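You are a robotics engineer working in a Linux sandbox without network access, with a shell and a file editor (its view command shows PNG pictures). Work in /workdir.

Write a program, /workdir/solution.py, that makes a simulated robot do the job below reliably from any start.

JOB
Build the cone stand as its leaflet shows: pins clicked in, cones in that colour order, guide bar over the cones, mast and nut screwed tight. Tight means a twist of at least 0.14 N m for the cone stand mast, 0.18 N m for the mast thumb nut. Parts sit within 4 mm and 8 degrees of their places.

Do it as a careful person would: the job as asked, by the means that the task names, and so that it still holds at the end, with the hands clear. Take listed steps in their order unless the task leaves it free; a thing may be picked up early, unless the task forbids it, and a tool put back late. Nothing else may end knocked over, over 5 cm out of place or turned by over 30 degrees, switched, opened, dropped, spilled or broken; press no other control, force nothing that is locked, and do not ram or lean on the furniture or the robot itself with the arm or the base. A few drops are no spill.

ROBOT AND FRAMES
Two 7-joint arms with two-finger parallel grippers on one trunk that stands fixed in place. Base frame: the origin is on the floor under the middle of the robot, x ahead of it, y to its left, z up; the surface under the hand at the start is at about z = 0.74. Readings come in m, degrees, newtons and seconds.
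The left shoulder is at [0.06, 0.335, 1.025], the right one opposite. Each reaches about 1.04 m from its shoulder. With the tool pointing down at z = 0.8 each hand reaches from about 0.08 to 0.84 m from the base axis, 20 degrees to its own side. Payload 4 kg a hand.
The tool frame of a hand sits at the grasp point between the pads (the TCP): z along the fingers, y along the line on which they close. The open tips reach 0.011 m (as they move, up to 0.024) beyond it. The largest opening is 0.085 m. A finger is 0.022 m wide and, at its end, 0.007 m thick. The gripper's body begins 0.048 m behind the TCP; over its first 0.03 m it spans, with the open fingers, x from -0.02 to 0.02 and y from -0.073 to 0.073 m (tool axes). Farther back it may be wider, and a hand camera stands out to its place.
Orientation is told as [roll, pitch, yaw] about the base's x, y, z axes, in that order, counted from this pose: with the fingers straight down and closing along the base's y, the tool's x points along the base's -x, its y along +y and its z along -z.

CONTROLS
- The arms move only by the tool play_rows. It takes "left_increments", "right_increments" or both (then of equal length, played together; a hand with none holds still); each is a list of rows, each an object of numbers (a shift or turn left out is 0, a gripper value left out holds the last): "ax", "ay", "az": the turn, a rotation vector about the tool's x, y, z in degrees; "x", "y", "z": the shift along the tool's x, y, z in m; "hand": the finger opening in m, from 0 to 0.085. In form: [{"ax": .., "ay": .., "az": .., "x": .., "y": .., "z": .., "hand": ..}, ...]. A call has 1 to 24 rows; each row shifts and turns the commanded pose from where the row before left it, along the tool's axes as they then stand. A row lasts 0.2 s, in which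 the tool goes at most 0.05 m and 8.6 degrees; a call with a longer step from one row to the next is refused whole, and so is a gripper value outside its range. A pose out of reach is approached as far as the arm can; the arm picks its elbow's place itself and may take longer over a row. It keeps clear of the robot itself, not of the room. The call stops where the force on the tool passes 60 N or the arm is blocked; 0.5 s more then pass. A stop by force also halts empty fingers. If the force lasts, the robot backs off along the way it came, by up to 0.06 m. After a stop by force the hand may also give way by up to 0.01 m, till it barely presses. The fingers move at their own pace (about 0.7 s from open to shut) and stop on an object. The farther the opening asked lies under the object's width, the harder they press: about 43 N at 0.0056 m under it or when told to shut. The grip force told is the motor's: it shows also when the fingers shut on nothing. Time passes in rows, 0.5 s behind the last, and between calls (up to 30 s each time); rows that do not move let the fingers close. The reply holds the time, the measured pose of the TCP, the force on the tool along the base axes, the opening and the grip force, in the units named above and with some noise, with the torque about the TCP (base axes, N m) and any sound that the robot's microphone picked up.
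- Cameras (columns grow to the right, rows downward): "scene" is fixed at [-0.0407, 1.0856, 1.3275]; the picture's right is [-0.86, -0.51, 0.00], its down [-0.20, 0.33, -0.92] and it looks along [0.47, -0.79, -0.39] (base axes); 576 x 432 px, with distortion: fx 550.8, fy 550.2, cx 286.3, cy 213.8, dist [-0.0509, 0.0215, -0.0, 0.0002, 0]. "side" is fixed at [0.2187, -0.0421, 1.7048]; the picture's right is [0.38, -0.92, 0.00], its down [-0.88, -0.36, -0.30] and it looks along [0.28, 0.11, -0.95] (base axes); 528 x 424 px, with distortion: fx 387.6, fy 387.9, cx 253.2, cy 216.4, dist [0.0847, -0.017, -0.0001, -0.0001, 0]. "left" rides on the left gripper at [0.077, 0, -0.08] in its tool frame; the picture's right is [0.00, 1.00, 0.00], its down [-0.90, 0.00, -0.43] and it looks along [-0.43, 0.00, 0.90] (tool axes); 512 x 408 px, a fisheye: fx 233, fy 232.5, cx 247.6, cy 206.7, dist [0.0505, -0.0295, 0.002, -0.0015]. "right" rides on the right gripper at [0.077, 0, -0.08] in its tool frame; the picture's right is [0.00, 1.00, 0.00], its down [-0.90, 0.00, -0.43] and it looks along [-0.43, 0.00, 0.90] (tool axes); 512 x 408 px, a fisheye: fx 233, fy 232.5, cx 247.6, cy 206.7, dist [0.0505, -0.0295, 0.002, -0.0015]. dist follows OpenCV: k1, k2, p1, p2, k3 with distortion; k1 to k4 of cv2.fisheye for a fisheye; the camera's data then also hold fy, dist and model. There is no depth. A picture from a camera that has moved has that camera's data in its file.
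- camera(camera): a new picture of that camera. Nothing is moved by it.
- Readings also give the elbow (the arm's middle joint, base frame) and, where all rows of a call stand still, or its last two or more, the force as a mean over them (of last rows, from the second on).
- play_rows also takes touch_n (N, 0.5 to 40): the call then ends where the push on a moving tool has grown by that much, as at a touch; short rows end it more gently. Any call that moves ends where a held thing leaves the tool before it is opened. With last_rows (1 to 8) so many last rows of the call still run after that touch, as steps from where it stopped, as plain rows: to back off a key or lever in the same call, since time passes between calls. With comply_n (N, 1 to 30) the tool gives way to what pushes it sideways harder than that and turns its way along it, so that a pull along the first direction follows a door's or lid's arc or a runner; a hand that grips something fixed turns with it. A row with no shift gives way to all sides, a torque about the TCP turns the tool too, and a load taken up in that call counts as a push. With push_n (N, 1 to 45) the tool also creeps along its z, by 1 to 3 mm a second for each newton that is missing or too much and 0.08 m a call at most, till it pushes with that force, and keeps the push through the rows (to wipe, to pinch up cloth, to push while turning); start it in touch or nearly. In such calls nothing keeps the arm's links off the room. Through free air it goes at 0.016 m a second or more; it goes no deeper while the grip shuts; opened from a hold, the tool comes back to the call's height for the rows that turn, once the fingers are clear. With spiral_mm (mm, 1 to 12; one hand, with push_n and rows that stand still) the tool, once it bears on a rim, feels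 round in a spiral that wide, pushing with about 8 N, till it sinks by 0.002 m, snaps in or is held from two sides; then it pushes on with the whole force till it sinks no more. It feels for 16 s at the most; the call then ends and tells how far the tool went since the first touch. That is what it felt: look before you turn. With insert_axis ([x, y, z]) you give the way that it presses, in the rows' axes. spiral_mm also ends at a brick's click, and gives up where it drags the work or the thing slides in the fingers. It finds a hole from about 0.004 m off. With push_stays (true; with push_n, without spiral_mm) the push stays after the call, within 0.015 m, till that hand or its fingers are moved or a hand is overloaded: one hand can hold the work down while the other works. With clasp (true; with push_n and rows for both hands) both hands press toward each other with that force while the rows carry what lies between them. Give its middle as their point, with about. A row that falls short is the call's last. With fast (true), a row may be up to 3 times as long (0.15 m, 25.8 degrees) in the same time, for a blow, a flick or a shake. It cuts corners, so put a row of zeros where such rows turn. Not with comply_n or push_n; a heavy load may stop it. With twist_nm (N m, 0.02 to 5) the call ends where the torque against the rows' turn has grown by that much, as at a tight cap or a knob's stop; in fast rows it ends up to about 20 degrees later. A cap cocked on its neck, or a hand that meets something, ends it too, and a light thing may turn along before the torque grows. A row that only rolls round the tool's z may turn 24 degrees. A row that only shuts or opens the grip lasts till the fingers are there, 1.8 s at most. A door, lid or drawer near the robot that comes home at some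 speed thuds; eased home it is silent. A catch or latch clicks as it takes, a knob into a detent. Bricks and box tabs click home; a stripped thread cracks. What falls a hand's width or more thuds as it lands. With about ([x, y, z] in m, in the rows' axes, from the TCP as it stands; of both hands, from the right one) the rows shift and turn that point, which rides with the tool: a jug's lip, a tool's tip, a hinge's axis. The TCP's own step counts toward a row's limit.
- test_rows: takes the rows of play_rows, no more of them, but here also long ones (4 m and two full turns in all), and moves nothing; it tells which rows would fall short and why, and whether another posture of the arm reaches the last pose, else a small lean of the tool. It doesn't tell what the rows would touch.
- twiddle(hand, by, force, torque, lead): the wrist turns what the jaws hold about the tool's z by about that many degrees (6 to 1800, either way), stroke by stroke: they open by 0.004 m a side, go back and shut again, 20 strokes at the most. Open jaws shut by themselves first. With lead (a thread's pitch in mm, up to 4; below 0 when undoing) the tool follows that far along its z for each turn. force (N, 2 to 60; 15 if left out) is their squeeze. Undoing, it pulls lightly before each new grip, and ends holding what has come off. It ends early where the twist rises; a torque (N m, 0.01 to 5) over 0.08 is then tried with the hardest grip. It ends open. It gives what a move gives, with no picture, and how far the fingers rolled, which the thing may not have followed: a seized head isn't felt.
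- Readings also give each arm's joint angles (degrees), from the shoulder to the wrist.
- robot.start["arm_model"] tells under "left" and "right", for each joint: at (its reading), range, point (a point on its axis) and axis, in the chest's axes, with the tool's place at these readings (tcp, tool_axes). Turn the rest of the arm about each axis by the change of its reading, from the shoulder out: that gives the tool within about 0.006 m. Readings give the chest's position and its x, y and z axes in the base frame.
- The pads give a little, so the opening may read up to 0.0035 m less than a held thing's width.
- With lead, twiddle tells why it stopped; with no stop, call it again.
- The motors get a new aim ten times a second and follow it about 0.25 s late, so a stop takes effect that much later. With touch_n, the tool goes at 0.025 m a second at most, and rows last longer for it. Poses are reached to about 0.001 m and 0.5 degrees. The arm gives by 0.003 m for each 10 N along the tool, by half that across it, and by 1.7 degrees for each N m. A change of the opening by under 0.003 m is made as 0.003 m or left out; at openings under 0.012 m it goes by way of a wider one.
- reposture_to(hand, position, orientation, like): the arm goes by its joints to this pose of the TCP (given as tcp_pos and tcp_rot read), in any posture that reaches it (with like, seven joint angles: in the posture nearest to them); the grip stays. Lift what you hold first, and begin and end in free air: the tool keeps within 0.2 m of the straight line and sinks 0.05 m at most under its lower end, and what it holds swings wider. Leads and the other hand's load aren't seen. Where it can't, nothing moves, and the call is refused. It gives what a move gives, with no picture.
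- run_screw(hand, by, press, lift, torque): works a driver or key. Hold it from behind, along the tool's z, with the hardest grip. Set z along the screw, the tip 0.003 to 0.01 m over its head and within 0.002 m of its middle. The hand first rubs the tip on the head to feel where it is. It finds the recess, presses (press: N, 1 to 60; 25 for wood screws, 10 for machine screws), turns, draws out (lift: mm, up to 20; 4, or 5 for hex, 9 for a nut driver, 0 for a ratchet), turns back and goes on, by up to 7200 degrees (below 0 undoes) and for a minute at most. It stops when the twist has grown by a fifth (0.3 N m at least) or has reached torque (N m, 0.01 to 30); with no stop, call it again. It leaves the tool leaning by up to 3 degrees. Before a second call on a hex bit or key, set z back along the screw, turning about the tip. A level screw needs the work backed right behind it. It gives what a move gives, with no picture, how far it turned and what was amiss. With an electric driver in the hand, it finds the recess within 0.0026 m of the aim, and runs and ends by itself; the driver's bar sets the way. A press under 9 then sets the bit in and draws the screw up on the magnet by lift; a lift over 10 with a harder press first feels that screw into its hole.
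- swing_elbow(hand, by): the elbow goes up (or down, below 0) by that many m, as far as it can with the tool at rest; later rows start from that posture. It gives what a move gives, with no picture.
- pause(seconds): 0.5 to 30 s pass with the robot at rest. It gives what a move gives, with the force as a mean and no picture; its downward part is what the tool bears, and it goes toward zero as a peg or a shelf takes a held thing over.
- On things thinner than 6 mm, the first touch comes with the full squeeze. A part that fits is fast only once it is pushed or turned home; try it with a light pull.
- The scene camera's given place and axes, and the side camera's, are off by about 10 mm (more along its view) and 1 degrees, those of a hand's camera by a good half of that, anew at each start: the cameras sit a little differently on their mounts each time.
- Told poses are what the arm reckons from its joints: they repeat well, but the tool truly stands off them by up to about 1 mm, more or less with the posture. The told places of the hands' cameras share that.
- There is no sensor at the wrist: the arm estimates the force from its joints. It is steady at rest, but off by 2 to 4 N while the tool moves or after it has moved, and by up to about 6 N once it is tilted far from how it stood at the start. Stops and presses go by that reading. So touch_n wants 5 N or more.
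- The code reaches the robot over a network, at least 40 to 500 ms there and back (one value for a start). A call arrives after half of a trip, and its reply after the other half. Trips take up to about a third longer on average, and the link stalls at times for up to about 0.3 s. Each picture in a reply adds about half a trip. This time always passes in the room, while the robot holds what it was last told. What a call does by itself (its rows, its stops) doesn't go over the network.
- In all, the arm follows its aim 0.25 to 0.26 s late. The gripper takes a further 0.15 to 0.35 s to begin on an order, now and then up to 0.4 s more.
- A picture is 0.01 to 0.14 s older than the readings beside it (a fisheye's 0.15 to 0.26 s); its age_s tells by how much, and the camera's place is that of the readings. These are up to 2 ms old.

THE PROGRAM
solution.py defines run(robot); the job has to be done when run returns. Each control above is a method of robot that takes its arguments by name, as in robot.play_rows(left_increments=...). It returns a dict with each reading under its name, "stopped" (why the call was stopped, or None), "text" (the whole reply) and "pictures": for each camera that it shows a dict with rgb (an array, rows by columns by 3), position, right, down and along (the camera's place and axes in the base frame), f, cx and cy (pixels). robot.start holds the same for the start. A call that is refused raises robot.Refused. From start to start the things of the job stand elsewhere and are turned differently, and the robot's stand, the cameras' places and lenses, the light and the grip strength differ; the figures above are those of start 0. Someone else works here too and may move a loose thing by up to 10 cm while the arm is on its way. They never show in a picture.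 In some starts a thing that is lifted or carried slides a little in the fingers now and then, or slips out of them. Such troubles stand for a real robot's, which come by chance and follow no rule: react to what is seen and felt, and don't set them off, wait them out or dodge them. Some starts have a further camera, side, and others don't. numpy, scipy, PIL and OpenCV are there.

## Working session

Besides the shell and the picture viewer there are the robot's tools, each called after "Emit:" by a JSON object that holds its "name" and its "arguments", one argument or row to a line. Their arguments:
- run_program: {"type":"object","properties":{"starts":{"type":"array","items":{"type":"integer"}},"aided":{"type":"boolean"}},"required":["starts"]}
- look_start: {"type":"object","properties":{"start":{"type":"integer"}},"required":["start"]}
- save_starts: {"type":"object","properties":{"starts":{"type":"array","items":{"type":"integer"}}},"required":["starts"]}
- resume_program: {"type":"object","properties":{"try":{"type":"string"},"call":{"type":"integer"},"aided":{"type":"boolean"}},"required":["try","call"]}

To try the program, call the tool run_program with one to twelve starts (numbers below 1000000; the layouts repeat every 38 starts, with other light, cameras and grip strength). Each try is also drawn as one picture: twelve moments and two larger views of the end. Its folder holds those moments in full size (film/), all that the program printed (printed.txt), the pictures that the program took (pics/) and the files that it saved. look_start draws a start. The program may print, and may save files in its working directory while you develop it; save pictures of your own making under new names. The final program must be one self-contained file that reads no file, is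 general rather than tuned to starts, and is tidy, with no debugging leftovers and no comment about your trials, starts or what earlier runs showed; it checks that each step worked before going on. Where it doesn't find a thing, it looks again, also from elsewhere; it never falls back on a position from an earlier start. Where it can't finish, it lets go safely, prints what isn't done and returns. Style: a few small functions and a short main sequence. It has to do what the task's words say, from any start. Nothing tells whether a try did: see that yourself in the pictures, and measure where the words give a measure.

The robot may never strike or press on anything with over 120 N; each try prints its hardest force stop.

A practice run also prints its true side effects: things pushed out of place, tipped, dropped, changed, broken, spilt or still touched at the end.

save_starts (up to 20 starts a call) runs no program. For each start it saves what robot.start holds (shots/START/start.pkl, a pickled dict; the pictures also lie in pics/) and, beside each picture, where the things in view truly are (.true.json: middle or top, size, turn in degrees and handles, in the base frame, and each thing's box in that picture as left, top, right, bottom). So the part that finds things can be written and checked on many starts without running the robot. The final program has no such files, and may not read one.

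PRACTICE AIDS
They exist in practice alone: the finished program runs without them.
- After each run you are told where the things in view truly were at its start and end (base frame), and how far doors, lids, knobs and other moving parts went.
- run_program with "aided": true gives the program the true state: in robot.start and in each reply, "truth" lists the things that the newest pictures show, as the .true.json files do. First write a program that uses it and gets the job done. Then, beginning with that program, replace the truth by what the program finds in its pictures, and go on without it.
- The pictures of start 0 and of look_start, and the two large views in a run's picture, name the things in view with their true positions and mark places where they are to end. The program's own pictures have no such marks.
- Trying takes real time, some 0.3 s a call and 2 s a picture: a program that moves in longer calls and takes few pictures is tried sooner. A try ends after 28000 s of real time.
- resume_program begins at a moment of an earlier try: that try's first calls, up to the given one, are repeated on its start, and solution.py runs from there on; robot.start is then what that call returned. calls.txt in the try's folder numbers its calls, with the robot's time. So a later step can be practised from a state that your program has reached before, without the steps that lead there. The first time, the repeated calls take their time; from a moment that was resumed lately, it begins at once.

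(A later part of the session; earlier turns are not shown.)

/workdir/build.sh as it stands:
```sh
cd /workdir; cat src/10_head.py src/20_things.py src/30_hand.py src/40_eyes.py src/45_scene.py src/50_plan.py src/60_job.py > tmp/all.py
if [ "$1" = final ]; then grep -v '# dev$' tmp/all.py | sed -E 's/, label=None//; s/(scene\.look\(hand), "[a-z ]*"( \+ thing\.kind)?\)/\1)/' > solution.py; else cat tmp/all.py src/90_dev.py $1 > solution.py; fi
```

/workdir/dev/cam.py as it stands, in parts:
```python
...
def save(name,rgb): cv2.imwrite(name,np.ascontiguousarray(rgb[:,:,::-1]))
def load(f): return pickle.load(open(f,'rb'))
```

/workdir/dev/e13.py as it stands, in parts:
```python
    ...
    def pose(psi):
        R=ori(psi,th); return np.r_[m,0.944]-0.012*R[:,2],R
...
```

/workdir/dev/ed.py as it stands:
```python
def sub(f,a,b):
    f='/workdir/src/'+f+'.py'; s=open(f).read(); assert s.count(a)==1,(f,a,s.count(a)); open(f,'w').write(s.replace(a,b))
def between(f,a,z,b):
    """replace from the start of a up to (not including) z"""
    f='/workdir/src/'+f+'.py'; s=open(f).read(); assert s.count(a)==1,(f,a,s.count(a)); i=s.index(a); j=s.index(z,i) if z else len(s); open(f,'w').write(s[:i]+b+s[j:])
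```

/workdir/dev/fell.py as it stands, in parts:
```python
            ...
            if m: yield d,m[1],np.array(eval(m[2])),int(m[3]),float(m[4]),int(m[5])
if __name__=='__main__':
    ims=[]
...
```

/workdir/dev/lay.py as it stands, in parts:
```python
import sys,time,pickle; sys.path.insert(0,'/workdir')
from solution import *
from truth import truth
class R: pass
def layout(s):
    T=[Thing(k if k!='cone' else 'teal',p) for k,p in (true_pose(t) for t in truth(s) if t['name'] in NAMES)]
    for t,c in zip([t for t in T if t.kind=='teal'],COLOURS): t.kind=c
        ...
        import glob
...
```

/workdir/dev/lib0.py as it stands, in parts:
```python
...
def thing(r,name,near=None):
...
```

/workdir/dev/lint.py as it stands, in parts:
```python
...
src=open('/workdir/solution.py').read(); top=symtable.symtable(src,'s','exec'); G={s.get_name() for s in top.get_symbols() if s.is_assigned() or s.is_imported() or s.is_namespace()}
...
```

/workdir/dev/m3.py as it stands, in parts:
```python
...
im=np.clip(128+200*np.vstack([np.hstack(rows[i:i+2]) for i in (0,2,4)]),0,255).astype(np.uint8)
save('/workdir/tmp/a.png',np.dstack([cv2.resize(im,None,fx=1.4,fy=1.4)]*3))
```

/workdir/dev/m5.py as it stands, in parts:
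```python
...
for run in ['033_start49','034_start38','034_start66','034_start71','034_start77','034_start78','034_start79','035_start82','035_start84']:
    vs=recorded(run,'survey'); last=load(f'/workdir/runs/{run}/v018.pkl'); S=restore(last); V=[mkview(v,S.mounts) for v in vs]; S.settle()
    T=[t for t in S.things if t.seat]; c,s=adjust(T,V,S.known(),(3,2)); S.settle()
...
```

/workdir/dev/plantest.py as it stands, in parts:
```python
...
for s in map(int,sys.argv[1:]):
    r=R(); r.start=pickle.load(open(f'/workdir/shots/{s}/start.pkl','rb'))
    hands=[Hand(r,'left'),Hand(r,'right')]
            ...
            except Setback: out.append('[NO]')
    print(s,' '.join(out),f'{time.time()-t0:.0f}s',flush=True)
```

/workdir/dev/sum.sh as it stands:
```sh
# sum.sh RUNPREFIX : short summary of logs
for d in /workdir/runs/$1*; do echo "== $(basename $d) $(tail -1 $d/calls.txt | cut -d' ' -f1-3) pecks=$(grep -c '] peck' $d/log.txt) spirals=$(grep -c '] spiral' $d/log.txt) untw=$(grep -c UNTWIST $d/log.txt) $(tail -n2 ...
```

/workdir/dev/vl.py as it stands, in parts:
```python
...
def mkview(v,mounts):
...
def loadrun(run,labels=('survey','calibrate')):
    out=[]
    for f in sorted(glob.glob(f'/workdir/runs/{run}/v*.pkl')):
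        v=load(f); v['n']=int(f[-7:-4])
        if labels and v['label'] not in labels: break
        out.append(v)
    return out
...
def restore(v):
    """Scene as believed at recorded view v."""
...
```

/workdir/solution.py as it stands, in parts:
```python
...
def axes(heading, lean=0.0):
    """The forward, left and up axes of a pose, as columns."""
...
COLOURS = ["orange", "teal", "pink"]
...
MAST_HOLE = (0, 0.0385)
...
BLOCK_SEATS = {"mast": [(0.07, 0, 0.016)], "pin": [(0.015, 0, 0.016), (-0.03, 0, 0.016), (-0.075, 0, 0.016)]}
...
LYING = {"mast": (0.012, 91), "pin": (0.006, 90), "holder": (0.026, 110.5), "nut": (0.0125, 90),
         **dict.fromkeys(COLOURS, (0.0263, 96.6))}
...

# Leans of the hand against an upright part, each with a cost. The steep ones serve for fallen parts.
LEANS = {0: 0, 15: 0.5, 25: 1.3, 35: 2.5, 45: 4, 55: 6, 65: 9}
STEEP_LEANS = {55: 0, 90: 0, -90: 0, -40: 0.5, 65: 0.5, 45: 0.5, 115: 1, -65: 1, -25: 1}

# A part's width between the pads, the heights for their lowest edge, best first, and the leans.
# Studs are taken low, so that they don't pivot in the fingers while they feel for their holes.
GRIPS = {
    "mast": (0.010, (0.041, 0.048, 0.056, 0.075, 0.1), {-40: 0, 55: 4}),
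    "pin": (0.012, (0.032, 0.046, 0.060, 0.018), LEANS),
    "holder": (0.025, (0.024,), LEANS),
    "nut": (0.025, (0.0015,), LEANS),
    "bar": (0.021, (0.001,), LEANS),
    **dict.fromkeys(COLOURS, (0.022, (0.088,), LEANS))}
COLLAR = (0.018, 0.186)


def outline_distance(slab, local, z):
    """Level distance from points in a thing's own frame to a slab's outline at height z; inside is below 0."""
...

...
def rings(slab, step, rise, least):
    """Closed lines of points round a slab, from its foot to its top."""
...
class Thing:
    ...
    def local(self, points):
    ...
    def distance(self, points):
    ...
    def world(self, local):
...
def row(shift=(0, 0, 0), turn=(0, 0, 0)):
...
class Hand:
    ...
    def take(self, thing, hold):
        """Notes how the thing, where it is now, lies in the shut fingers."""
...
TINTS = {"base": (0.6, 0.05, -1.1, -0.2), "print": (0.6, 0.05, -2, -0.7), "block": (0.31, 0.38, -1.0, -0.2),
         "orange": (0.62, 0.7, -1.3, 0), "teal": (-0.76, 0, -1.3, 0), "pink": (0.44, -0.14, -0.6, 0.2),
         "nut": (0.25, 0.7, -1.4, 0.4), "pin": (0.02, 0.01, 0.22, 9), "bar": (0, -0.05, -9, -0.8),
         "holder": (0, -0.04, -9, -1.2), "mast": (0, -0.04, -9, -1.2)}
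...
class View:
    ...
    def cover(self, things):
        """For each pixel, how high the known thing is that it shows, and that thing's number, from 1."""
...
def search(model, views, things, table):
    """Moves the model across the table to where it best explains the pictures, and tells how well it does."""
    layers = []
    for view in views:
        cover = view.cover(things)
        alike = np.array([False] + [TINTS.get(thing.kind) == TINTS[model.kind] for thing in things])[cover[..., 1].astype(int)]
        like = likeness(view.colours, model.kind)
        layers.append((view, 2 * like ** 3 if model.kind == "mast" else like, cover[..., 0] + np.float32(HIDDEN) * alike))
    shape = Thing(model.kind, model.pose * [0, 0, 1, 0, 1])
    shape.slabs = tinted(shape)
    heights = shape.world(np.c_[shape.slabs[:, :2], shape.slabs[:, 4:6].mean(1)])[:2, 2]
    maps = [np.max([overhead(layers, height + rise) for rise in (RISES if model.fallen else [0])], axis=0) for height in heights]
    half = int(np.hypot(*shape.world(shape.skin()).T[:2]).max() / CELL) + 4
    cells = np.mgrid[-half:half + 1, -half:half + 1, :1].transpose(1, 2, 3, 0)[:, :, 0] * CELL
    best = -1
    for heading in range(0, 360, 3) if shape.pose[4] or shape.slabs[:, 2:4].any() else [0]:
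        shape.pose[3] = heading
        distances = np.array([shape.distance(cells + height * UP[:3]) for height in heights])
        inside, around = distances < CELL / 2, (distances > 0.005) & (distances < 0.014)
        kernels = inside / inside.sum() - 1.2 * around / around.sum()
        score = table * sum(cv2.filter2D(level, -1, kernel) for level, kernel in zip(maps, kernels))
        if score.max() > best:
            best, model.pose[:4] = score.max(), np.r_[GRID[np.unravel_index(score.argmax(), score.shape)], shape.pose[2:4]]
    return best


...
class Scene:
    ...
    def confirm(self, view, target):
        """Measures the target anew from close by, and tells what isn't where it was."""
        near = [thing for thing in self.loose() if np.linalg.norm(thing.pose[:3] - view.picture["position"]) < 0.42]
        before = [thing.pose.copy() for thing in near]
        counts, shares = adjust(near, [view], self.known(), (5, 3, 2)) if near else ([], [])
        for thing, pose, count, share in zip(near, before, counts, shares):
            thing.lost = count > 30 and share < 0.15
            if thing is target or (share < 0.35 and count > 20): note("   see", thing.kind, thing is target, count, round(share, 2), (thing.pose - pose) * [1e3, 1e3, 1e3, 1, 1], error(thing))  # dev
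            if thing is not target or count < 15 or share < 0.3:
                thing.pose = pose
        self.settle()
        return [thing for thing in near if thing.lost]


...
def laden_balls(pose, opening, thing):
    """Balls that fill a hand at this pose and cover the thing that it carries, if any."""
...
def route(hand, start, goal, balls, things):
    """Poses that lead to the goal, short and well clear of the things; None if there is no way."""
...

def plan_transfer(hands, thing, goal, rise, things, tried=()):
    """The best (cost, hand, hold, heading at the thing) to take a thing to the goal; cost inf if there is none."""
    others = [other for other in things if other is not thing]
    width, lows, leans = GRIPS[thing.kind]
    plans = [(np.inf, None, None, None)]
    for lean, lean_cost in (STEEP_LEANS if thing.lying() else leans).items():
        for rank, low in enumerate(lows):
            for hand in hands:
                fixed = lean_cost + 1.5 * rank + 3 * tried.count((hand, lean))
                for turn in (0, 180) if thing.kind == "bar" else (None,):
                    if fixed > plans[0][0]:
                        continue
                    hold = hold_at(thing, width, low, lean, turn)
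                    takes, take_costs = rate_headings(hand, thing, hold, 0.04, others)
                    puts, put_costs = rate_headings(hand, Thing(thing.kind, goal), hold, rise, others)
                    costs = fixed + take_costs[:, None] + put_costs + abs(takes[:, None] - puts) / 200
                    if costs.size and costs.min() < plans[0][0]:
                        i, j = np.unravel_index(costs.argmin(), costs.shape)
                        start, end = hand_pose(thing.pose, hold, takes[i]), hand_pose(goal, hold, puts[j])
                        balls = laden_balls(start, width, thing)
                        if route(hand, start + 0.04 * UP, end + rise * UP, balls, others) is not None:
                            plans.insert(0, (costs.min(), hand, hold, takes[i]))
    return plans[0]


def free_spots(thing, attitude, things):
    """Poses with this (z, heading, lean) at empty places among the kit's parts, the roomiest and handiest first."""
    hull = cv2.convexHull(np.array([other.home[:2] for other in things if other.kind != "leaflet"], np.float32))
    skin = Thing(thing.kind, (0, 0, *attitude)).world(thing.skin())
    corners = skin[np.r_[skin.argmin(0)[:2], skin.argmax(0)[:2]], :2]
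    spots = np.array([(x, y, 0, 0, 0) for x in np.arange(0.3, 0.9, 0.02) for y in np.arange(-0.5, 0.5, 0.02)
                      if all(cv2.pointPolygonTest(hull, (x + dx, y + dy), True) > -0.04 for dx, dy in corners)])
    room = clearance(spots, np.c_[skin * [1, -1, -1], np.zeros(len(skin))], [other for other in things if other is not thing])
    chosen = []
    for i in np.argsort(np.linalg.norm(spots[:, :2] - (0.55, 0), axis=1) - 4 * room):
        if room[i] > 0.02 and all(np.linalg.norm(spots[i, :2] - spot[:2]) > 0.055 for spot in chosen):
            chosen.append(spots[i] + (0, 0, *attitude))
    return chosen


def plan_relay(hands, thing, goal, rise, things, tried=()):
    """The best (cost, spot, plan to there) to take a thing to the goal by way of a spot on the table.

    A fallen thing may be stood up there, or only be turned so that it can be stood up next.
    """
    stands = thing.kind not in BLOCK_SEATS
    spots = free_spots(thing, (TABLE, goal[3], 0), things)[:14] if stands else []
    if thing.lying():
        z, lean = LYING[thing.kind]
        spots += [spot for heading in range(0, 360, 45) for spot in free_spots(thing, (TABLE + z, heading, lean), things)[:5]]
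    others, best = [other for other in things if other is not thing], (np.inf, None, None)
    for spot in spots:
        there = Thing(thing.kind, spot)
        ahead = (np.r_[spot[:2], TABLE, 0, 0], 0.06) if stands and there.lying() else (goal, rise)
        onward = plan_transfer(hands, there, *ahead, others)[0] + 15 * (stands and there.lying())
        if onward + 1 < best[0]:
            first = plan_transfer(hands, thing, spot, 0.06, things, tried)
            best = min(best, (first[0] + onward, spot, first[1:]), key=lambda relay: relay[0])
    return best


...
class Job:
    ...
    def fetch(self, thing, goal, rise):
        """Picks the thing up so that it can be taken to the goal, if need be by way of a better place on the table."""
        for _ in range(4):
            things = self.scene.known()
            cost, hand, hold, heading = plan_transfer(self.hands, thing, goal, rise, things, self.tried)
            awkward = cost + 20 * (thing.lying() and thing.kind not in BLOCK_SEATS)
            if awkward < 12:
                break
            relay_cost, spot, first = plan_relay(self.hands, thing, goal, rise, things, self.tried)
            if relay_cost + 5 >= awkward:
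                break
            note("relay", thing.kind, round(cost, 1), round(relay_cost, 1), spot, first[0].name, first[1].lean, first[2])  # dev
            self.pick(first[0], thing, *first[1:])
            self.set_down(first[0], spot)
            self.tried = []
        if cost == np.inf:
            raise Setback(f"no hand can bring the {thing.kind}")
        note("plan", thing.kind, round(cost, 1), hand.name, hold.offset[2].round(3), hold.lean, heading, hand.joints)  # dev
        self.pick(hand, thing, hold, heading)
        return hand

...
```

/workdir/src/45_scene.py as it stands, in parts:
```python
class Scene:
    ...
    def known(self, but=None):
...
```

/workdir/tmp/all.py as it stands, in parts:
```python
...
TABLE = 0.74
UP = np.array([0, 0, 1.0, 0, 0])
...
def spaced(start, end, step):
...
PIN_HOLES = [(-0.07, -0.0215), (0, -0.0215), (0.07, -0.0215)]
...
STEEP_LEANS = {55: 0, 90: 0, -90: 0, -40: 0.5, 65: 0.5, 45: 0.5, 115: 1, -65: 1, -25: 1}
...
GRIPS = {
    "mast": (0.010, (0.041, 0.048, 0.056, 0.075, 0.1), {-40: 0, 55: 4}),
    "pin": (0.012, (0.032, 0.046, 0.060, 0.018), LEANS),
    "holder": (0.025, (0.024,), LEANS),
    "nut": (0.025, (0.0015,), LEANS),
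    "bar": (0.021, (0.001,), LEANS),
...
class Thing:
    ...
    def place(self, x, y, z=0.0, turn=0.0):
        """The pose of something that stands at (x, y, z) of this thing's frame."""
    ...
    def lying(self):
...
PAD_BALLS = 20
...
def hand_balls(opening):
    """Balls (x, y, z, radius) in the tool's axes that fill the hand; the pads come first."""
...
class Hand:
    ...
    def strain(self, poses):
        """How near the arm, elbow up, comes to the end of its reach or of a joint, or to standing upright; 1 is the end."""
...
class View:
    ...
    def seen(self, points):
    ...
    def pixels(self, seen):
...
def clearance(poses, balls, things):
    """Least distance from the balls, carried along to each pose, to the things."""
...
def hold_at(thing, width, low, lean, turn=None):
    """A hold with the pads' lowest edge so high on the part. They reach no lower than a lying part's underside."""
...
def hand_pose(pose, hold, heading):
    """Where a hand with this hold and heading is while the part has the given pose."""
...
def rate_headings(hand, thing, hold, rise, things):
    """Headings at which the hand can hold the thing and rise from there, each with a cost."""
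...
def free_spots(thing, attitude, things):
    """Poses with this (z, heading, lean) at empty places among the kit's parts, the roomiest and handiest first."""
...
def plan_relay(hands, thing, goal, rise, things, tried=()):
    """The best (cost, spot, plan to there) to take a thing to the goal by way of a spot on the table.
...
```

```bash
cd /workdir; sed -i 's/SETBACK|HELD UP|relay|fallen|opening/SETBACK|HELD UP|relay| fallen|opening|set down/' dev/sum.sh; sh dev/sum.sh 037 40
```

```text
== 037_start87 361 831.5 s pecks=0 spirals=0 untw=5 not done: the mast is nowhere to be seen
[139] SETBACK the mast was let go
[284] SETBACK the mast is nowhere to be seen
[466] SETBACK the mast is nowhere to be seen
[650] SETBACK the mast is nowhere to be seen
[831] SETBACK the mast is nowhere to be seen
== 037_start88 1106 1800.1 s pecks=7 spirals=1 untw=13 not done: no hand can bring the bar
[139] SETBACK the mast was let go
[260]    fallen mast [0.448 0.306] [  0.634   0.247   0.772 315.029  95.14 ] ('L', [0.4, 0.6, -1.1], 'tilt', 94)
[561] SETBACK the holder was let go
[698]    fallen holder [0.707] [ 0.527  0.25   0.749 30.261 21.217] ('L', [-1.1, 0.5, -0.1], 'tilt', 21)
[832] SETBACK the orange was let go
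[950]    fallen orange [0.742 0.365] [  0.47    0.338   0.767 267.803  97.61 ] ('L', [-0.3, 0.6, 0.9], 'tilt', 96)
[950] relay orange 0.5 1.0 [  0.56   -0.12    0.74  211.077   0.   ] left 55 87.80
[991] SETBACK the orange slipped out of the fingers
[1122]    fallen orange [0.72  0.369] [  0.473   0.321   0.767 257.97   97.569] ('L', [-1.0, 0.1, 1.0], 'tilt', 96)
[1122] relay orange 1.1 1.0 [  0.44   -0.06    0.74  211.093   0.   ] left 65 77.97
[1174] set down 3.2
[1352] SETBACK the bar was let go
[1483]    fallen bar [0.309] [ 0.587  0.377  0.737 90.072 -0.561] ('L', [-53.2, 175.1, -43.7], 'tilt', 90)
[1483] SETBACK no hand can bring the bar
[1587]    fallen bar [0.279] [ 0.588  0.378  0.735 90.117  1.384] ('L', [-51.9, 175.3, -44.8], 'tilt', 90)
[1587] SETBACK no hand can bring the bar
[1689]    fallen bar [0.309] [ 0.589  0.378  0.735 90.043  1.491] ('L', [-51.1, 175.2, -44.8], 'tilt', 90)
[1689] SETBACK no hand can bring the bar
[1800]    fallen bar [0.294] [ 0.588  0.377  0.735 90.107  1.205] ('L', [-52.2, 175.1, -44.8], 'tilt', 90)
[1800] SETBACK no hand can bring the bar
== 037_start89 487 848.4 s pecks=0 spirals=1 untw=5 not done: no hand can bring the pin
[358] SETBACK the pin was let go
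[469]    fallen pin [0.849 0.718] [  0.688   0.173   0.765 274.695  91.408] ('L', [-1.4, -0.2, 1.9], 'tilt', 90)
[469] SETBACK no hand can bring the pin
[593]    fallen pin [0.849 0.712] [  0.688   0.173   0.765 274.569  91.291] ('L', [-1.3, -0.3, 1.7], 'tilt', 90)
[593] SETBACK no hand can bring the pin
[718]    fallen pin [0.859 0.716] [  0.688   0.173   0.765 274.59   91.328] ('L', [-1.3, -0.4, 1.6], 'tilt', 90)
[718] SETBACK no hand can bring the pin
[848]    fallen pin [0.863 0.716] [  0.688   0.173   0.764 274.574  91.253] ('L', [-1.2, -0.4, 1.6], 'tilt', 90)
[848] SETBACK no hand can bring the pin
```

```bash
cd /workdir; cat > dev/near.py <<'EOF'
from vl import *
# near.py RUN first count x y z half  : crops round a point
run,first,count=sys.argv[1],int(sys.argv[2]),int(sys.argv[3]); c=np.array(list(map(float,sys.argv[4:7]))); h=int(sys.argv[7]); ims=[]
for i in range(first,first+count):
    try: v=load(f'/workdir/runs/{run}/v{i:03d}.pkl')
    except: break
    w=mkview(v,v['mounts']); px=w.pixels(w.seen(c)); u,r=px.astype(int)
    if not(0<u<512 and 0<r<408): continue
    im=np.pad((255*(w.picture['rgb']/255.)**.75).astype(np.uint8),((h,h),(h,h),(0,0))); im=cv2.resize(im[r:r+2*h,u:u+2*h],(300,300),interpolation=cv2.INTER_CUBIC)
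    cv2.putText(im,f'{i} {v["label"]}',(3,14),0,0.5,(255,255,0),1); ims.append(im)
ims=ims[:12]
while len(ims)%4: ims.append(ims[0]*0)
save(sys.argv[8] if len(sys.argv)>8 else '/workdir/tmp/a.png',np.vstack([np.hstack(ims[i:i+4]) for i in range(0,len(ims),4)]))
EOF
grep -n "DROP\|candidate mast" runs/037_start87/log.txt | cut -c1-170 | head -24; grep -n "^\[[0-9]*\] v" runs/037_start87/log.txt | tail -3 | cut -c1-100; cd dev; python near.py 037_start87 22 20 0.806 0.189 0.751 90
```

```text
26:[139] DROP mast 1 5
29:[206]    candidate mast True 0.29 0.2 [ 0.835  0.099  0.758 -5.468 87.702] ('L', [-83.4, -79.0, 11.4], 'tilt', 91)
30:[206]    candidate mast True 0.17 0.16 [  0.848   0.032   0.777  98.528 100.686] ('L', [58.0, -266.6, 4.7], 'tilt', 91)
31:[206]    candidate mast True 0.16 0.26 [  0.845  -0.064   0.78  265.706  95.822] ('L', [47.1, -141.3, 17.4], 'tilt', 91)
32:[206]    candidate mast True 0.15 0.13 [  0.849  -0.061   0.785 261.201  97.592] ('L', [59.9, -139.2, 19.3], 'tilt', 91)
33:[206]    candidate mast True 0.45 0.24 [ 0.81   0.098  0.736 -5.881  5.711] ('L', [-7.6, -89.4, 97.3], 'tilt', 91)
34:[206]    candidate mast True 0.41 0.12 [  0.861   0.006   0.741 -10.177   7.594] ('L', [40.0, -180.2, 102.4], 'tilt', 91)
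35:[206]    candidate mast True 0.23 0.13 [ 0.842 -0.01   0.741 -0.971  3.149] ('L', [29.4, -199.0, 102.6], 'tilt', 91)
36:[206]    candidate mast True 0.19 0.16 [ 0.842  0.024  0.74  -1.123  4.376] ('L', [27.0, -164.8, 101.3], 'tilt', 91)
38:[284]    candidate mast True 0.3 0.2 [ 0.833  0.104  0.75   5.776 71.743] ('L', [-79.5, -96.0, 34.7], 'tilt', 91)
39:[284]    candidate mast True 0.18 0.2 [ 0.852  0.032  0.773 97.038 99.728] ('L', [59.3, -267.9, 2.8], 'tilt', 91)
40:[284]    candidate mast True 0.18 0.22 [  0.862  -0.017   0.774 296.946  96.367] ('L', [5.0, -105.8, 10.2], 'tilt', 91)
41:[284]    candidate mast True 0.18 0.28 [  0.846  -0.066   0.779 267.289  95.339] ('L', [45.1, -142.1, 17.7], 'tilt', 91)
42:[284]    candidate mast True 0.5 0.22 [ 0.811  0.1    0.732 -1.548  4.383] ('L', [-3.3, -89.0, 93.5], 'tilt', 91)
43:[284]    candidate mast True 0.44 0.11 [  0.868   0.005   0.744 -18.136   9.301] ('L', [44.6, -178.8, 104.4], 'tilt', 91)
44:[284]    candidate mast True 0.26 0.11 [ 0.864  0.005  0.743 -6.055  7.415] ('L', [43.7, -182.4, 104.1], 'tilt', 91)
45:[284]    candidate mast True 0.23 0.19 [ 0.847  0.016  0.731 -2.402  2.456] ('L', [35.9, -172.8, 92.7], 'tilt', 91)
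50:[379]    candidate mast True 0.28 0.2 [ 0.835  0.1    0.757 -5.276 87.639] ('L', [-83.0, -78.6, 10.3], 'tilt', 91)
51:[379]    candidate mast True 0.17 0.14 [  0.849   0.031   0.777  97.966 100.019] ('L', [58.0, -268.4, 6.0], 'tilt', 91)
52:[379]    candidate mast True 0.17 0.28 [  0.847  -0.065   0.78  267.859  95.383] ('L', [44.8, -141.6, 18.1], 'tilt', 91)
53:[379]    candidate mast True 0.16 0.15 [  0.848  -0.063   0.784 260.107  97.58 ] ('L', [60.9, -141.5, 17.7], 'tilt', 91)
54:[379]    candidate mast True 0.46 0.25 [ 0.811  0.098  0.736 -7.142  5.939] ('L', [-6.9, -89.3, 97.0], 'tilt', 91)
55:[379]    candidate mast True 0.39 0.11 [  0.861   0.006   0.741 -12.949   7.561] ('L', [40.7, -179.5, 101.7], 'tilt', 91)
56:[379]    candidate mast True 0.23 0.12 [ 0.853  0.004  0.744 -1.628  5.067] ('L', [37.5, -184.7, 105.5], 'tilt', 91)
22:[123] v19 confirm mast
24:[136] v20 gripped mast: off [ 1.9 -0.1 -0. ] tilt 0 w 0.0099
25:[139] v21 lifted mast: off [ 1.1 -0.6  0.3] tilt 0 w 0.0099
```

View /workdir/tmp/a.png

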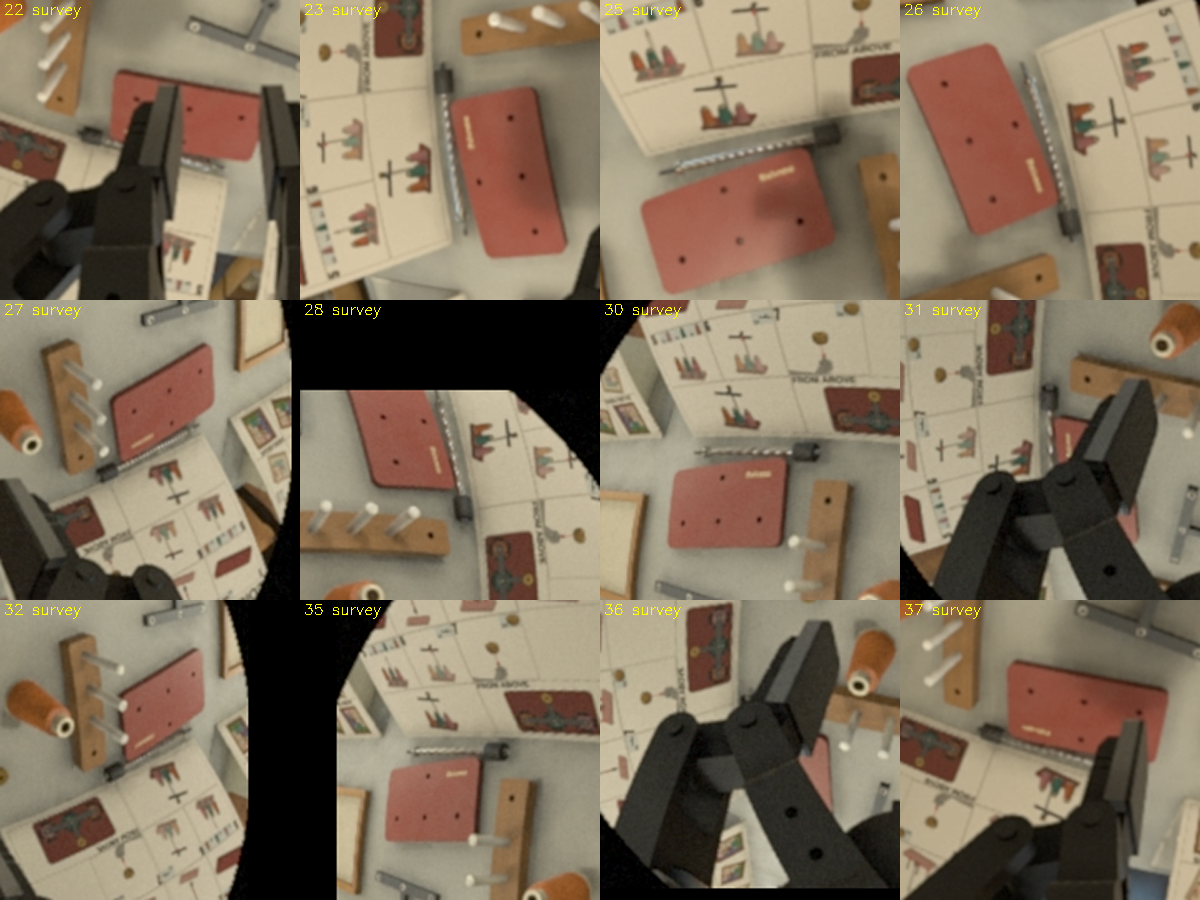

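```bash
cd /workdir/dev; cat > p1.py <<'EOF'
from vl import *
import vl
class R: pass
def mkhands(s=0):
    r=R(); r.start=pickle.load(open(f'/workdir/shots/{s}/start.pkl','rb')); return [Hand(r,'left'),Hand(r,'right')]
def last_scene(run,n=-1):
    v=load(sorted(glob.glob(f'/workdir/runs/{run}/v*.pkl'))[n]); S=restore(v); S0=restore(load(f'/workdir/runs/{run}/v018.pkl'))
    for t,t0 in zip(S.things,S0.things): t.home=t0.pose.copy(); t.fallen=t.lying()
    return S
if __name__=='__main__':
    S=last_scene('037_start89'); hands=mkhands(); T=S.known(); th=[t for t in T if t.lying()][0]; print(th.pose,S.leaflet.pose)
    goal=S.base.place(*PIN_HOLES[2],0.0125,-90); others=S.known(but=th); width,lows,_=GRIPS['pin']
    for lean in STEEP_LEANS:
        for low in lows:
            h=hold_at(th,width,low,lean); print(lean,low,[(np.min(np.r_[rate_headings(a,th,h,.04,others)[1],99]).round(1),np.min(np.r_[rate_headings(a,Thing('pin',goal),h,.0175,others)[1],99]).round(1)) for a in hands].__repr__().replace('np.float64',''))
    t0=time.time(); print(plan_relay(hands,th,goal,.0175,T),time.time()-t0)
    print([len(free_spots(th,(TABLE+.006,h,90),T)) for h in range(0,360,45)])
EOF
python p1.py
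```

```text
[  0.688   0.173   0.765 274.527  91.547] [0.779 0.08  0.74  0.83  0.   ]
55 0.032 [((99.0), (0.2)), ((99.0), (0.1))]
55 0.046 [((99.0), (0.2)), ((99.0), (0.1))]
55 0.06 [((99.0), (0.2)), ((99.0), (0.1))]
55 0.018 [((99.0), (1.3)), ((99.0), (1.2))]
90 0.032 [((99.0), (99.0)), ((99.0), (99.0))]
90 0.046 [((99.0), (99.0)), ((99.0), (99.0))]
90 0.06 [((99.0), (99.0)), ((99.0), (99.0))]
90 0.018 [((99.0), (99.0)), ((99.0), (99.0))]
-90 0.032 [((99.0), (99.0)), ((99.0), (99.0))]
-90 0.046 [((99.0), (99.0)), ((99.0), (99.0))]
-90 0.06 [((99.0), (99.0)), ((99.0), (99.0))]
-90 0.018 [((99.0), (99.0)), ((99.0), (99.0))]
-40 0.032 [((99.0), (0.0)), ((99.0), (0.1))]
-40 0.046 [((99.0), (0.0)), ((99.0), (0.1))]
-40 0.06 [((99.0), (0.0)), ((99.0), (0.0))]
-40 0.018 [((99.0), (1.1)), ((99.0), (1.2))]
65 0.032 [((99.0), (0.3)), ((99.0), (0.6))]
65 0.046 [((99.0), (0.3)), ((99.0), (0.4))]
65 0.06 [((99.0), (0.3)), ((99.0), (0.1))]
65 0.018 [((99.0), (2.2)), ((99.0), (1.6))]
45 0.032 [((99.0), (0.1)), ((99.0), (0.0))]
45 0.046 [((99.0), (0.1)), ((99.0), (0.0))]
45 0.06 [((99.0), (0.1)), ((99.0), (0.0))]
45 0.018 [((99.0), (1.3)), ((99.0), (1.1))]
115 0.032 [((99.0), (99.0)), ((99.0), (99.0))]
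115 0.046 [((99.0), (99.0)), ((99.0), (99.0))]
115 0.06 [((99.0), (99.0)), ((99.0), (99.0))]
115 0.018 [((99.0), (99.0)), ((99.0), (99.0))]
-65 0.032 [((99.0), (99.0)), ((99.0), (99.0))]
-65 0.046 [((99.0), (99.0)), ((99.0), (99.0))]
-65 0.06 [((99.0), (99.0)), ((99.0), (99.0))]
-65 0.018 [((99.0), (99.0)), ((99.0), (99.0))]
-25 0.032 [((99.0), (0.0)), ((99.0), (0.4))]
-25 0.046 [((99.0), (0.0)), ((99.0), (0.3))]
-25 0.06 [((99.0), (0.0)), ((99.0), (0.3))]
-25 0.018 [((99.0), (1.2)), ((99.0), (1.6))]
(inf, None, None) 54.04558825492859
[11, 13, 14, 10, 10, 11, 13, 10]
```

```bash
cd /workdir/dev; cat > /tmp/p2.py <<'EOF'
from p1 import *
S=last_scene('037_start89'); hands=mkhands(); th=[t for t in S.known() if t.lying()][0]; others=S.known(but=th)
for lean in (90,-90,55,115,-65):
  for low in (.018,.032):
    h=hold_at(th,.012,low,lean)
    for hd in (-85.5,94.5):
        p=hand_pose(th.pose,h,hd)
        if abs(p[4])>70: continue
        col=p+spaced(0,.04,.02)[:,None]*UP; b=hand_balls(h.opening)
        print(lean,low,p,[a.strain(col).max().round(2) for a in hands],[(t.kind,round(1e3*clearance(col,b,[t]).min())) for t in others if clearance(col,b,[t]).min()<.02],round(1e3*clearance(col,b[PAD_BALLS:],[th]).min()))
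EOF
PYTHONPATH=. python /tmp/p2.py | sed 's/np.float64//g'
```

```text
Traceback (most recent call last):
  File "/tmp/p2.py", line 1, in <module>
    from p1 import *
  File "/workdir/dev/p1.py", line 1, in <module>
    from vl import *
  File "/workdir/dev/vl.py", line 3, in <module>
    exec(''.join(open(f'/workdir/src/{n}.py').read() for n in ('10_head','20_things','30_hand','40_eyes','45_scene','50_plan')))
    ~~~~^^^^^^^^^^^^^^^^^^^^^^^^^^^^^^^^^^^^^^^^^^^^^^^^^^^^^^^^^^^^^^^^^^^^^^^^^^^^^^^^^^^^^^^^^^^^^^^^^^^^^^^^^^^^^^^^^^^^^^^^
  File "<string>", line 10, in <module>
ModuleNotFoundError: No module named 'cv2'
```

```bash
cd /workdir/dev; cat > /workdir/py <<'EOF'
#!/bin/sh
cd /workdir/dev; PYTHONPATH=/workdir/dev:$PYTHONPATH python "$@" 2>&1 | sed 's/np.float64//g; s/np.float32//g; s/np.int64//g'
EOF
chmod +x /workdir/py; /workdir/py /tmp/p2.py
```

```text
90 0.018 [ 0.685  0.202  0.77  94.5   -1.547] [(0.68), (1.55)] [('base', 3), ('mast', -17), ('pin', 12)] 32
90 0.032 [ 0.684  0.216  0.77  94.5   -1.547] [(0.66), (1.59)] [('base', 3), ('mast', -15), ('pin', -2)] 32
-90 0.018 [  0.685   0.202   0.77  -85.5     1.547] [(0.68), (1.55)] [('base', 3), ('mast', -13), ('pin', 12)] 32
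-90 0.032 [  0.684   0.216   0.77  -85.5     1.547] [(0.66), (1.59)] [('base', 3), ('mast', -15), ('pin', -2)] 32
55 0.018 [  0.685   0.207   0.775  94.5   -36.547] [(0.54), (2.09)] [('base', 5), ('mast', -19), ('pin', -10)] 26
55 0.032 [  0.684   0.221   0.774  94.5   -36.547] [(0.54), (2.14)] [('base', 5), ('mast', -15), ('pin', -10), ('pin', 18)] 26
115 0.018 [ 0.685  0.206  0.774 94.5   23.453] [(0.88), (1.21)] [('base', 5), ('mast', -1)] 29
115 0.032 [ 0.684  0.22   0.774 94.5   23.453] [(0.85), (1.24)] [('base', 5), ('mast', -9), ('pin', 12)] 29
-65 0.018 [  0.685   0.206   0.774 -85.5    26.547] [(0.63), (1.95)] [('base', 5), ('mast', -26), ('pin', -10)] 29
-65 0.032 [  0.684   0.22    0.774 -85.5    26.547] [(0.64), (1.99)] [('base', 4), ('mast', -19), ('pin', -10)] 29
```

```bash
cd /workdir/runs; for d in 037* 034*; do echo $d $(ls $d/v*.pkl | wc -l) $(stat -c %y $d/v000.pkl | cut -c12-19) $(stat -c %y $(ls $d/v*.pkl | tail -1) | cut -c12-19); done; grep -h -B3 -A1 "slipped" 019_start0/log.txt 032_start66/log.txt 032_start71/log.txt 034_start66/log.txt | cut -c1-140; sed -n '/DROP orange/,/set down/p' 037_start88/log.txt | grep -v "candidate\|UNTW\|->" | cut -c1-170
```

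```text
037_start87 102 12:33:57 12:45:02
037_start88 269 12:33:57 12:56:23
037_start89 117 12:33:55 12:45:48
034_start38 110 09:53:50 10:09:09
034_start66 102 09:53:24 10:00:56
034_start71 91 09:53:27 10:07:13
034_start77 219 09:53:53 10:16:13
034_start78 110 09:53:28 10:11:07
034_start79 276 09:53:28 10:23:37
[336] v57 fitted holder [('base', [0.639, 0.241], 0.74, 174.0, 0), ('holder', [0.641, 0.264], 0.756, -178.0, 0), ('pin', [0.641, 0.264], 0.7
[336] plan holder 1.2 left (0, 0, 0.024, 0.025, None) 0 10.0 10.0
[346] v60 gripped holder: in hand [ 0.2 -0.1 13. ] tilt 0 yaw 229 w 0.026
[346] SETBACK the part slipped out of the fingers
[351] v61 recover [('base', [0.639, 0.241], 0.74, 174.0, 0), ('holder', [0.507, -0.124], 0.74, -132.0, 0)]
--
[313] plan pin 1.8 right 0.047 25 -10.0 [-48.1, 17.3, -27.7, 77.6, 7.8, 86.8, 21.2]
[333] v29 gripped pin: hand [-0.5 -0.4 -6.8] tilt 0 yaw 284 w 0.0115
[336] v30 lifted pin: hand [-0.4  0.2 -6.2] tilt 0 yaw 284 w 0.0115
[336] SETBACK the pin slipped out of the fingers [[-4.9, 15.7, 33.1, 79.6, -8.8, 87.4, 37.3], [23.2, 40.1, -19.2, 79.6, 38.7, 47.6, -62.0]]
[341] v31 recover base(0.73,0.104,0.74 y88 t0) pin(0.635,0.016,0.738 y-1 t90) pin(0.67,-0.054,0.756 y-86 t0)
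--
[484] plan teal 1.1 left 0.101 15 -110.0 [48.2, 47.3, 6.4, 64.5, 4.7, 55.7, -36.8]
[495] v78 gripped teal: hand [  0.5  -0.1 -52.6] tilt 0 yaw 132 w 0.022
[498] v79 lifted teal: hand [  0.8   0.5 -52. ] tilt 0 yaw 132 w 0.022
[498] SETBACK the teal slipped out of the fingers [[-5.2, 43.1, -36.8, 71.5, 9.8, 74.4, 95.4], [-28.7, 14.8, -0.3, 78.8, 0.3, 86.6, 28.3]]
[503] v80 recover base(0.543,-0.044,0.74 y92 t0) cone(0.736,0.157,0.718 y-23 t96) block(0.537,0.11,0.74 y83 t0)
--
[112]    see block True 38 0.91 [-0.106 -0.381 -0.     0.152 -0.   ] [0.3, -1.5, 0.1]
[124] v20 gripped mast: off [-0.   0.6 -0. ] tilt 0 w 0.0095
[127] v21 lifted mast: off [0.3 0.9 0.2] tilt 0 w 0.0095
[127] SETBACK the mast slipped out of the fingers [[-27.0, 14.1, 2.1, 79.5, -0.6, 86.1, 28.6], [26.7, 63.6, -43.7, 66.7, 87.9, 59.2, 87.0]]
[187]    candidate mast 0.33 0.53 [ 0.729 -0.284  0.75  84.03  97.785]
[832] DROP orange 3 8
[832] SETBACK the orange was let go [[28.3, 21.9, 31.0, 100.0, -12.6, 61.3, -12.9], [-48.4, 16.9, -28.2, 78.0, 8.0, 87.0, 20.6]]
[887]    stock []
[950]    fallen orange [0.742 0.365] [  0.47    0.338   0.767 267.803  97.61 ] ('L', [-0.3, 0.6, 0.9], 'tilt', 96)
[950] stock [('base', [-1.5, 0.6, 0.1]), ('block', [-0.7, -0.4, -0.4]), ('leaflet', None), ('orange', ('L', [-0.3, 0.6, 0.9], 'tilt', 96)), ('teal', [-0.3, 0.5]), ('pink'
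[950] relay orange 0.5 1.0 [  0.56   -0.12    0.74  211.077   0.   ] left 55 87.8031937419396
[980] v135 confirm orange
[980]    see orange True 78 0.81 [ 0.492  2.507 -0.     0.276 -0.   ] ('L', [-0.0, 3.2, 0.9], 'tilt', 96)
[983] v136 confirm orange
[983]    see orange True 85 0.78 [ 0.167  0.832 -0.    -0.111 -0.   ] ('L', [0.2, 4.0, 0.9], 'tilt', 96)
[991] v137 gripped orange: off [-4.   0.6 -0.9] tilt 96 w 0.022
[991] SETBACK the orange slipped out of the fingers [[-33.2, 53.2, 8.5, 87.2, -37.8, 76.6, -26.2], [-62.7, 21.8, -51.8, 77.3, 17.0, 88.9, 12.4]]
[1057]    stock []
[1122]    fallen orange [0.72  0.369] [  0.473   0.321   0.767 257.97   97.569] ('L', [-1.0, 0.1, 1.0], 'tilt', 96)
[1122] stock [('base', [-1.4, 0.7, 0.1]), ('block', [-0.7, -0.4, -0.5]), ('leaflet', None), ('orange', ('L', [-1.0, 0.1, 1.0], 'tilt', 96)), ('teal', [-0.3, 0.5]), ('pink
[1122] relay orange 1.1 1.0 [  0.44   -0.06    0.74  211.093   0.   ] left 65 77.97020985323888
[1155] v156 confirm orange
[1155]    see orange True 76 0.91 [ 0.544  2.598 -0.    -0.122  0.   ] ('L', [-0.3, 2.7, 1.0], 'tilt', 96)
[1157] v157 confirm orange
[1157]    see orange True 74 0.83 [ 0.351  0.404 -0.    -0.037 -0.   ] ('L', [0.1, 3.1, 1.0], 'tilt', 96)
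[1163] v158 gripped orange: off [-3.  -0.1 -1. ] tilt 96 w 0.022
[1166] v159 lifted orange: off [-3.4  0.7 -1.3] tilt 96 w 0.022
[1174] v160 lowering orange: off [ 1.6 -0.1 -3.1] tilt 2 w 0.022
[1174] set down 3.2
```

```bash
cd /workdir; cat > /tmp/e4.py <<'EOF'
from ed import *
between('20_things','# Leans of the hand against','COLLAR =','''# Leans of the hand against an upright part, each with a cost. The steep ones serve for fallen parts.
LEANS = {0: 0, 15: 0.5, 25: 1.3, 35: 2.5, 45: 4, 55: 6, 65: 9}
STEEP_LEANS = {55: 0, 90: 0, -90: 0, -40: 0.5, 65: 0.5, 45: 0.5, -50: 1, -25: 1,
               **dict.fromkeys((75, 105, 120, 135, 150, -65, -77, -105, -120, -135), 1.5)}

# Places to take a part, best first: its width there and the height of the pads' lowest edge on it.
# Studs are taken low, so that they don't pivot in the fingers while they feel for their holes.
GRIPS = {"mast": [(0.010, low) for low in (0.041, 0.048, 0.056)],
         "pin": [(0.012, low) for low in (0.032, 0.046, 0.060)],
         "holder": [(0.025, 0.024)], "nut": [(0.025, 0.0015)], "bar": [(0.021, 0.001)],
         **dict.fromkeys(COLOURS, [(0.022, 0.088)])}
LYING_GRIPS = {"mast": [(0.010, low) for low in (0.045, 0.065, 0.09, 0.125, 0.16)],
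               "pin": [(0.012, low) for low in (0.032, 0.018, 0.046, 0.060, 0.004)],
               "holder": [(0.025, 0.015), (0.025, 0.025)], "nut": [(0.025, -0.002)],
               **dict.fromkeys(COLOURS, [(0.043, 0.035), (0.022, 0.085), (0.038, 0.056), (0.047, 0.014)])}
''')
between('50_plan','def plan_transfer','def free_spots','''def holds(thing):
    """The ways to hold a thing as it stands or lies, each with a cost."""
    leans = STEEP_LEANS if thing.lying() else {-40: 0, 55: 4} if thing.kind == "mast" else LEANS
    return [(cost + 1.5 * rank, hold_at(thing, width, low, lean, turn)) for lean, cost in leans.items()
            for rank, (width, low) in enumerate((LYING_GRIPS if thing.lying() else GRIPS)[thing.kind])
            for turn in ((0, 180) if thing.kind == "bar" else (None,))]


def grasps(hands, thing, others, tried=()):
    """Yields each (least cost, hand, hold, headings, their costs) with which the thing can be taken, best first."""
    options = [(cost + 3 * tried.count((hand, hold.lean)), hand, hold) for cost, hold in holds(thing) for hand in hands]
    for least, hand, hold in sorted(options, key=lambda option: option[0]):
        headings, costs = rate_headings(hand, thing, hold, 0.04, others)
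        if (costs < np.inf).any():
            yield least, hand, hold, headings, least + costs


def plan_transfer(thing, takes, goal, rise, others):
    """The best (cost, hand, hold, heading at the thing) of the grasps to take it to the goal; cost inf if there is none."""
    plans = []
    for least, hand, hold, headings, costs in takes:
        if sum(plan[0] < least for plan in plans) > 2:
            break
        puts, put_costs = rate_headings(hand, Thing(thing.kind, goal), hold, rise, others)
        costs = costs[:, None] + put_costs + abs(headings[:, None] - puts) / 200
        if (costs < np.inf).any():
            i, j = np.unravel_index(costs.argmin(), costs.shape)
            plans.append((costs.min(), hand, hold, headings[i], hand_pose(goal, hold, puts[j]) + rise * UP))
    for cost, hand, hold, heading, end in sorted(plans, key=lambda plan: plan[0])[:6]:
        start = hand_pose(thing.pose, hold, heading)
        if route(hand, start + 0.04 * UP, end, laden_balls(start, hold.width, thing), others) is not None:
            return cost, hand, hold, heading
    return np.inf, None, None, None


''')
between('50_plan','def plan_relay',None,'''def plan_relay(hands, thing, takes, goal, rise, others):
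    """A good (cost, spot, plan to there) to take a thing to the goal by way of a spot on the table.

    A fallen thing may be stood up there, or only be turned so that it can be stood up next.
    """
    stands = thing.kind not in BLOCK_SEATS
    spots = free_spots(thing, (TABLE, goal[3], 0), others)[:14] if stands else []
    if thing.lying():
        z, lean = LYING[thing.kind]
        turned = [free_spots(thing, (TABLE + z, heading, lean), others)[:5] for heading in range(0, 360, 45)]
        spots += [row[rank] for rank in range(5) for row in turned if rank < len(row)]
    best = np.inf, None, None
    for number, spot in enumerate(spots if takes else []):
        there = Thing(thing.kind, spot)
        first = plan_transfer(thing, takes, spot, 0.06, others)
        if first[0] < best[0]:
            ahead = (np.r_[spot[:2], TABLE, 0, 0], 0.06) if stands and there.lying() else (goal, rise)
            onward = plan_transfer(there, grasps(hands, there, others), *ahead, others)[0] + 15 * (stands and there.lying())
            best = min(best, (first[0] + onward, spot, first[1:]), key=lambda relay: relay[0])
        if best[0] < min(take[4].min() for take in takes) + 2 + number:
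            break
    return best


''')
sub('50_plan','def free_spots(thing, attitude, things):','def free_spots(thing, attitude, others):')
sub('50_plan','for other in things if other.kind != "leaflet"], np.float32))','for other in [thing, *others] if other.kind != "leaflet"], np.float32))')
sub('50_plan','np.zeros(len(skin))], [other for other in things if other is not thing])','np.zeros(len(skin))], others)')
between('60_job','''            things = self.scene.known()
            cost''','''            if relay_cost + 5''','''            others = self.scene.known(but=thing)
            takes = list(grasps(self.hands, thing, others, self.tried))
            cost, hand, hold, heading = plan_transfer(thing, takes, goal, rise, others)
            awkward = cost + 20 * (thing.lying() and thing.kind not in BLOCK_SEATS)
            if awkward < 12:
                break
            relay_cost, spot, first = plan_relay(self.hands, thing, takes, goal, rise, others)
''')
sub('45_scene','if thing is not target or count < 15 or share < 0.3:','if thing is not target or thing.fallen or count < 15 or share < 0.3:')
sub('40_eyes','''        alike = np.array([False] + [TINTS.get(thing.kind) == TINTS[model.kind] for thing in things])[cover[..., 1].astype(int)]
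''','''        alike = [thing.kind == "leaflet" or TINTS[thing.kind] == TINTS[model.kind] for thing in things]
        alike = np.array([False, *alike])[cover[..., 1].astype(int)]
''')
EOF
./py /tmp/e4.py; sh build.sh; ./py lint.py
cat > dev/mc.py <<'EOF'
from lay import *
from p1 import mkhands as _
import solution as so
SEQ=[('mast',MAST_HOLE,.011,.005)]+[('pin',h,.0125,.0035) for h in PIN_HOLES]+[('holder',h,.016,.07) for h in PIN_HOLES]+[(c,h,.021,.065) for c,h in zip(COLOURS,PIN_HOLES)]+[('bar',MAST_HOLE,.206,.026),('nut',MAST_HOLE,.224,.008)]
def case(seed,steps=range(10)):
    rnd=np.random.default_rng(seed); s=seed%38
    r=R(); r.start=pickle.load(open(f'/workdir/shots/{s}/start.pkl','rb')); hands=[Hand(r,'left'),Hand(r,'right')]
    T=layout(s); [setattr(t,'home',t.pose.copy()) for t in T]; base=[t for t in T if t.kind=='base'][0]; n=rnd.choice(list(steps))
    for k,h,z,rim in SEQ[:n+1]:
        c=[t for t in T if t.kind==k and not t.seat]
        if not c: return None
        th=min(c,key=lambda t:np.linalg.norm(t.pose[:2]-base.pose[:2]*[0.6,1])); goal=base.place(*h,z,-90); src=th.pose.copy(); th.pose=goal-UP*.0065*(k=='pin'); th.seat=True
    th.seat=None; th.fallen=True; others=[t for t in T if t is not th]; z,lean=LYING[k]; skin=np.concatenate([np.concatenate(rings(sl,.006,.004,16)) for sl in th.slabs])
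    def put(m,hd,up): th.pose=np.r_[m+axes(hd)[:2,0]*th.height/2,TABLE+z+up,hd,lean]; return min(o.distance(th.world(skin)).min() for o in others if not(up and o is base))
    for _ in range(200):
        m=src[:2]+(goal-src)[:2]*rnd.uniform(.1,1.05)+rnd.normal(0,.075 if k=='mast' else .035,2); hd=rnd.uniform(0,360)
        up=.016*(outline_distance(base.slabs[0],base.local(np.r_[m,.75]),.01)<-.005)
        if put(m,hd,up)>.0003: break
    else: return None
    tag='B' if up else 'T'
    if k=='pin' and not up and rnd.random()<.6:
        way=axes(hd)[:2,1]
        for _ in range(60):
            if put(m+way*.002,hd,0)<.0003:
                o=min(others,key=lambda o:o.distance(th.world(skin)).min()); tag='C'
                if o.kind in('base','block','leaflet'):
                    d=(o.pose[3]-hd+45)%90-45
                    if abs(d)<35:
                        hd+=d; way=axes(hd)[:2,1]; tag='E'
                        for _ in range(60):
                            if put(m+way*.0005,hd,0)<.0003: break
                            m=m+way*.0005
                break
            m=m+way*.002
        put(m,hd,0)
    return hands,th,others,goal,rim+.014,tag
if __name__=='__main__':
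    for seed in range(int(sys.argv[1]),int(sys.argv[2])):
        c=case(seed)
        if not c: continue
        hands,th,others,goal,rise,tag=c; t0=time.time()
        takes=list(grasps(hands,th,others)); d=plan_transfer(th,takes,goal,rise,others)[0]
        r=plan_relay(hands,th,takes,goal,rise,others) if d>12 or th.kind not in BLOCK_SEATS else (np.nan,)
        print(seed,th.kind,tag,'takes',len(takes),f'direct {d:.1f} relay {r[0]:.1f}','FAIL' if not takes else 'STUCK' if np.nanmin([d,r[0]])==np.inf else 'ok',th.world(UP[:3]*th.height/2)[:2].round(2),f'{time.time()-t0:.0f}s',flush=True)
EOF
(./py mc.py 0 60 > tmp/mc0.txt &) ; timeout 560 ./py mc.py 60 120 > tmp/mc1.txt; sleep 10; cat tmp/mc0.txt tmp/mc1.txt | awk '{k=$2; if(k=="orange"||k=="teal"||k=="pink")k="cone"; c[k" "$3" "$10]++} END{for(i in c)print i,c[i]}' | sort; grep -hv " ok " tmp/mc0.txt tmp/mc1.txt | head -50
```

```text
unused globals {'run'}
unused methods []
cone B STUCK 1
cone B ok 1
cone T FAIL 2
cone T ok 38
holder B FAIL 4
holder B ok 5
holder T FAIL 3
holder T ok 26
mast B ok 8
mast T FAIL 1
mast T ok 3
pin B FAIL 1
pin B ok 17
pin C ok 3
pin E FAIL 2
pin E ok 2
pin T ok 3
1 holder B takes 0 direct inf relay inf FAIL [0.66 0.2 ] 1s
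12 holder B takes 0 direct inf relay inf FAIL [0.65 0.22] 1s
38 pin E takes 0 direct inf relay inf FAIL [0.67 0.17] 1s
47 mast T takes 0 direct inf relay inf FAIL [0.63 0.1 ] 1s
64 holder B takes 0 direct inf relay inf FAIL [0.6  0.14] 1s
66 pink T takes 0 direct inf relay inf FAIL [ 0.8  -0.19] 1s
68 holder B takes 0 direct inf relay inf FAIL [0.62 0.18] 1s
87 holder T takes 0 direct inf relay inf FAIL [ 0.71 -0.09] 1s
91 orange B takes 1 direct inf relay inf STUCK [0.73 0.06] 49s
96 teal T takes 0 direct inf relay inf FAIL [0.63 0.06] 1s
101 pin B takes 0 direct inf relay inf FAIL [0.68 0.23] 1s
102 holder T takes 0 direct inf relay inf FAIL [0.51 0.26] 1s
115 holder T takes 0 direct inf relay inf FAIL [ 0.68 -0.19] 1s
118 pin E takes 0 direct inf relay inf FAIL [0.67 0.14] 1s
```

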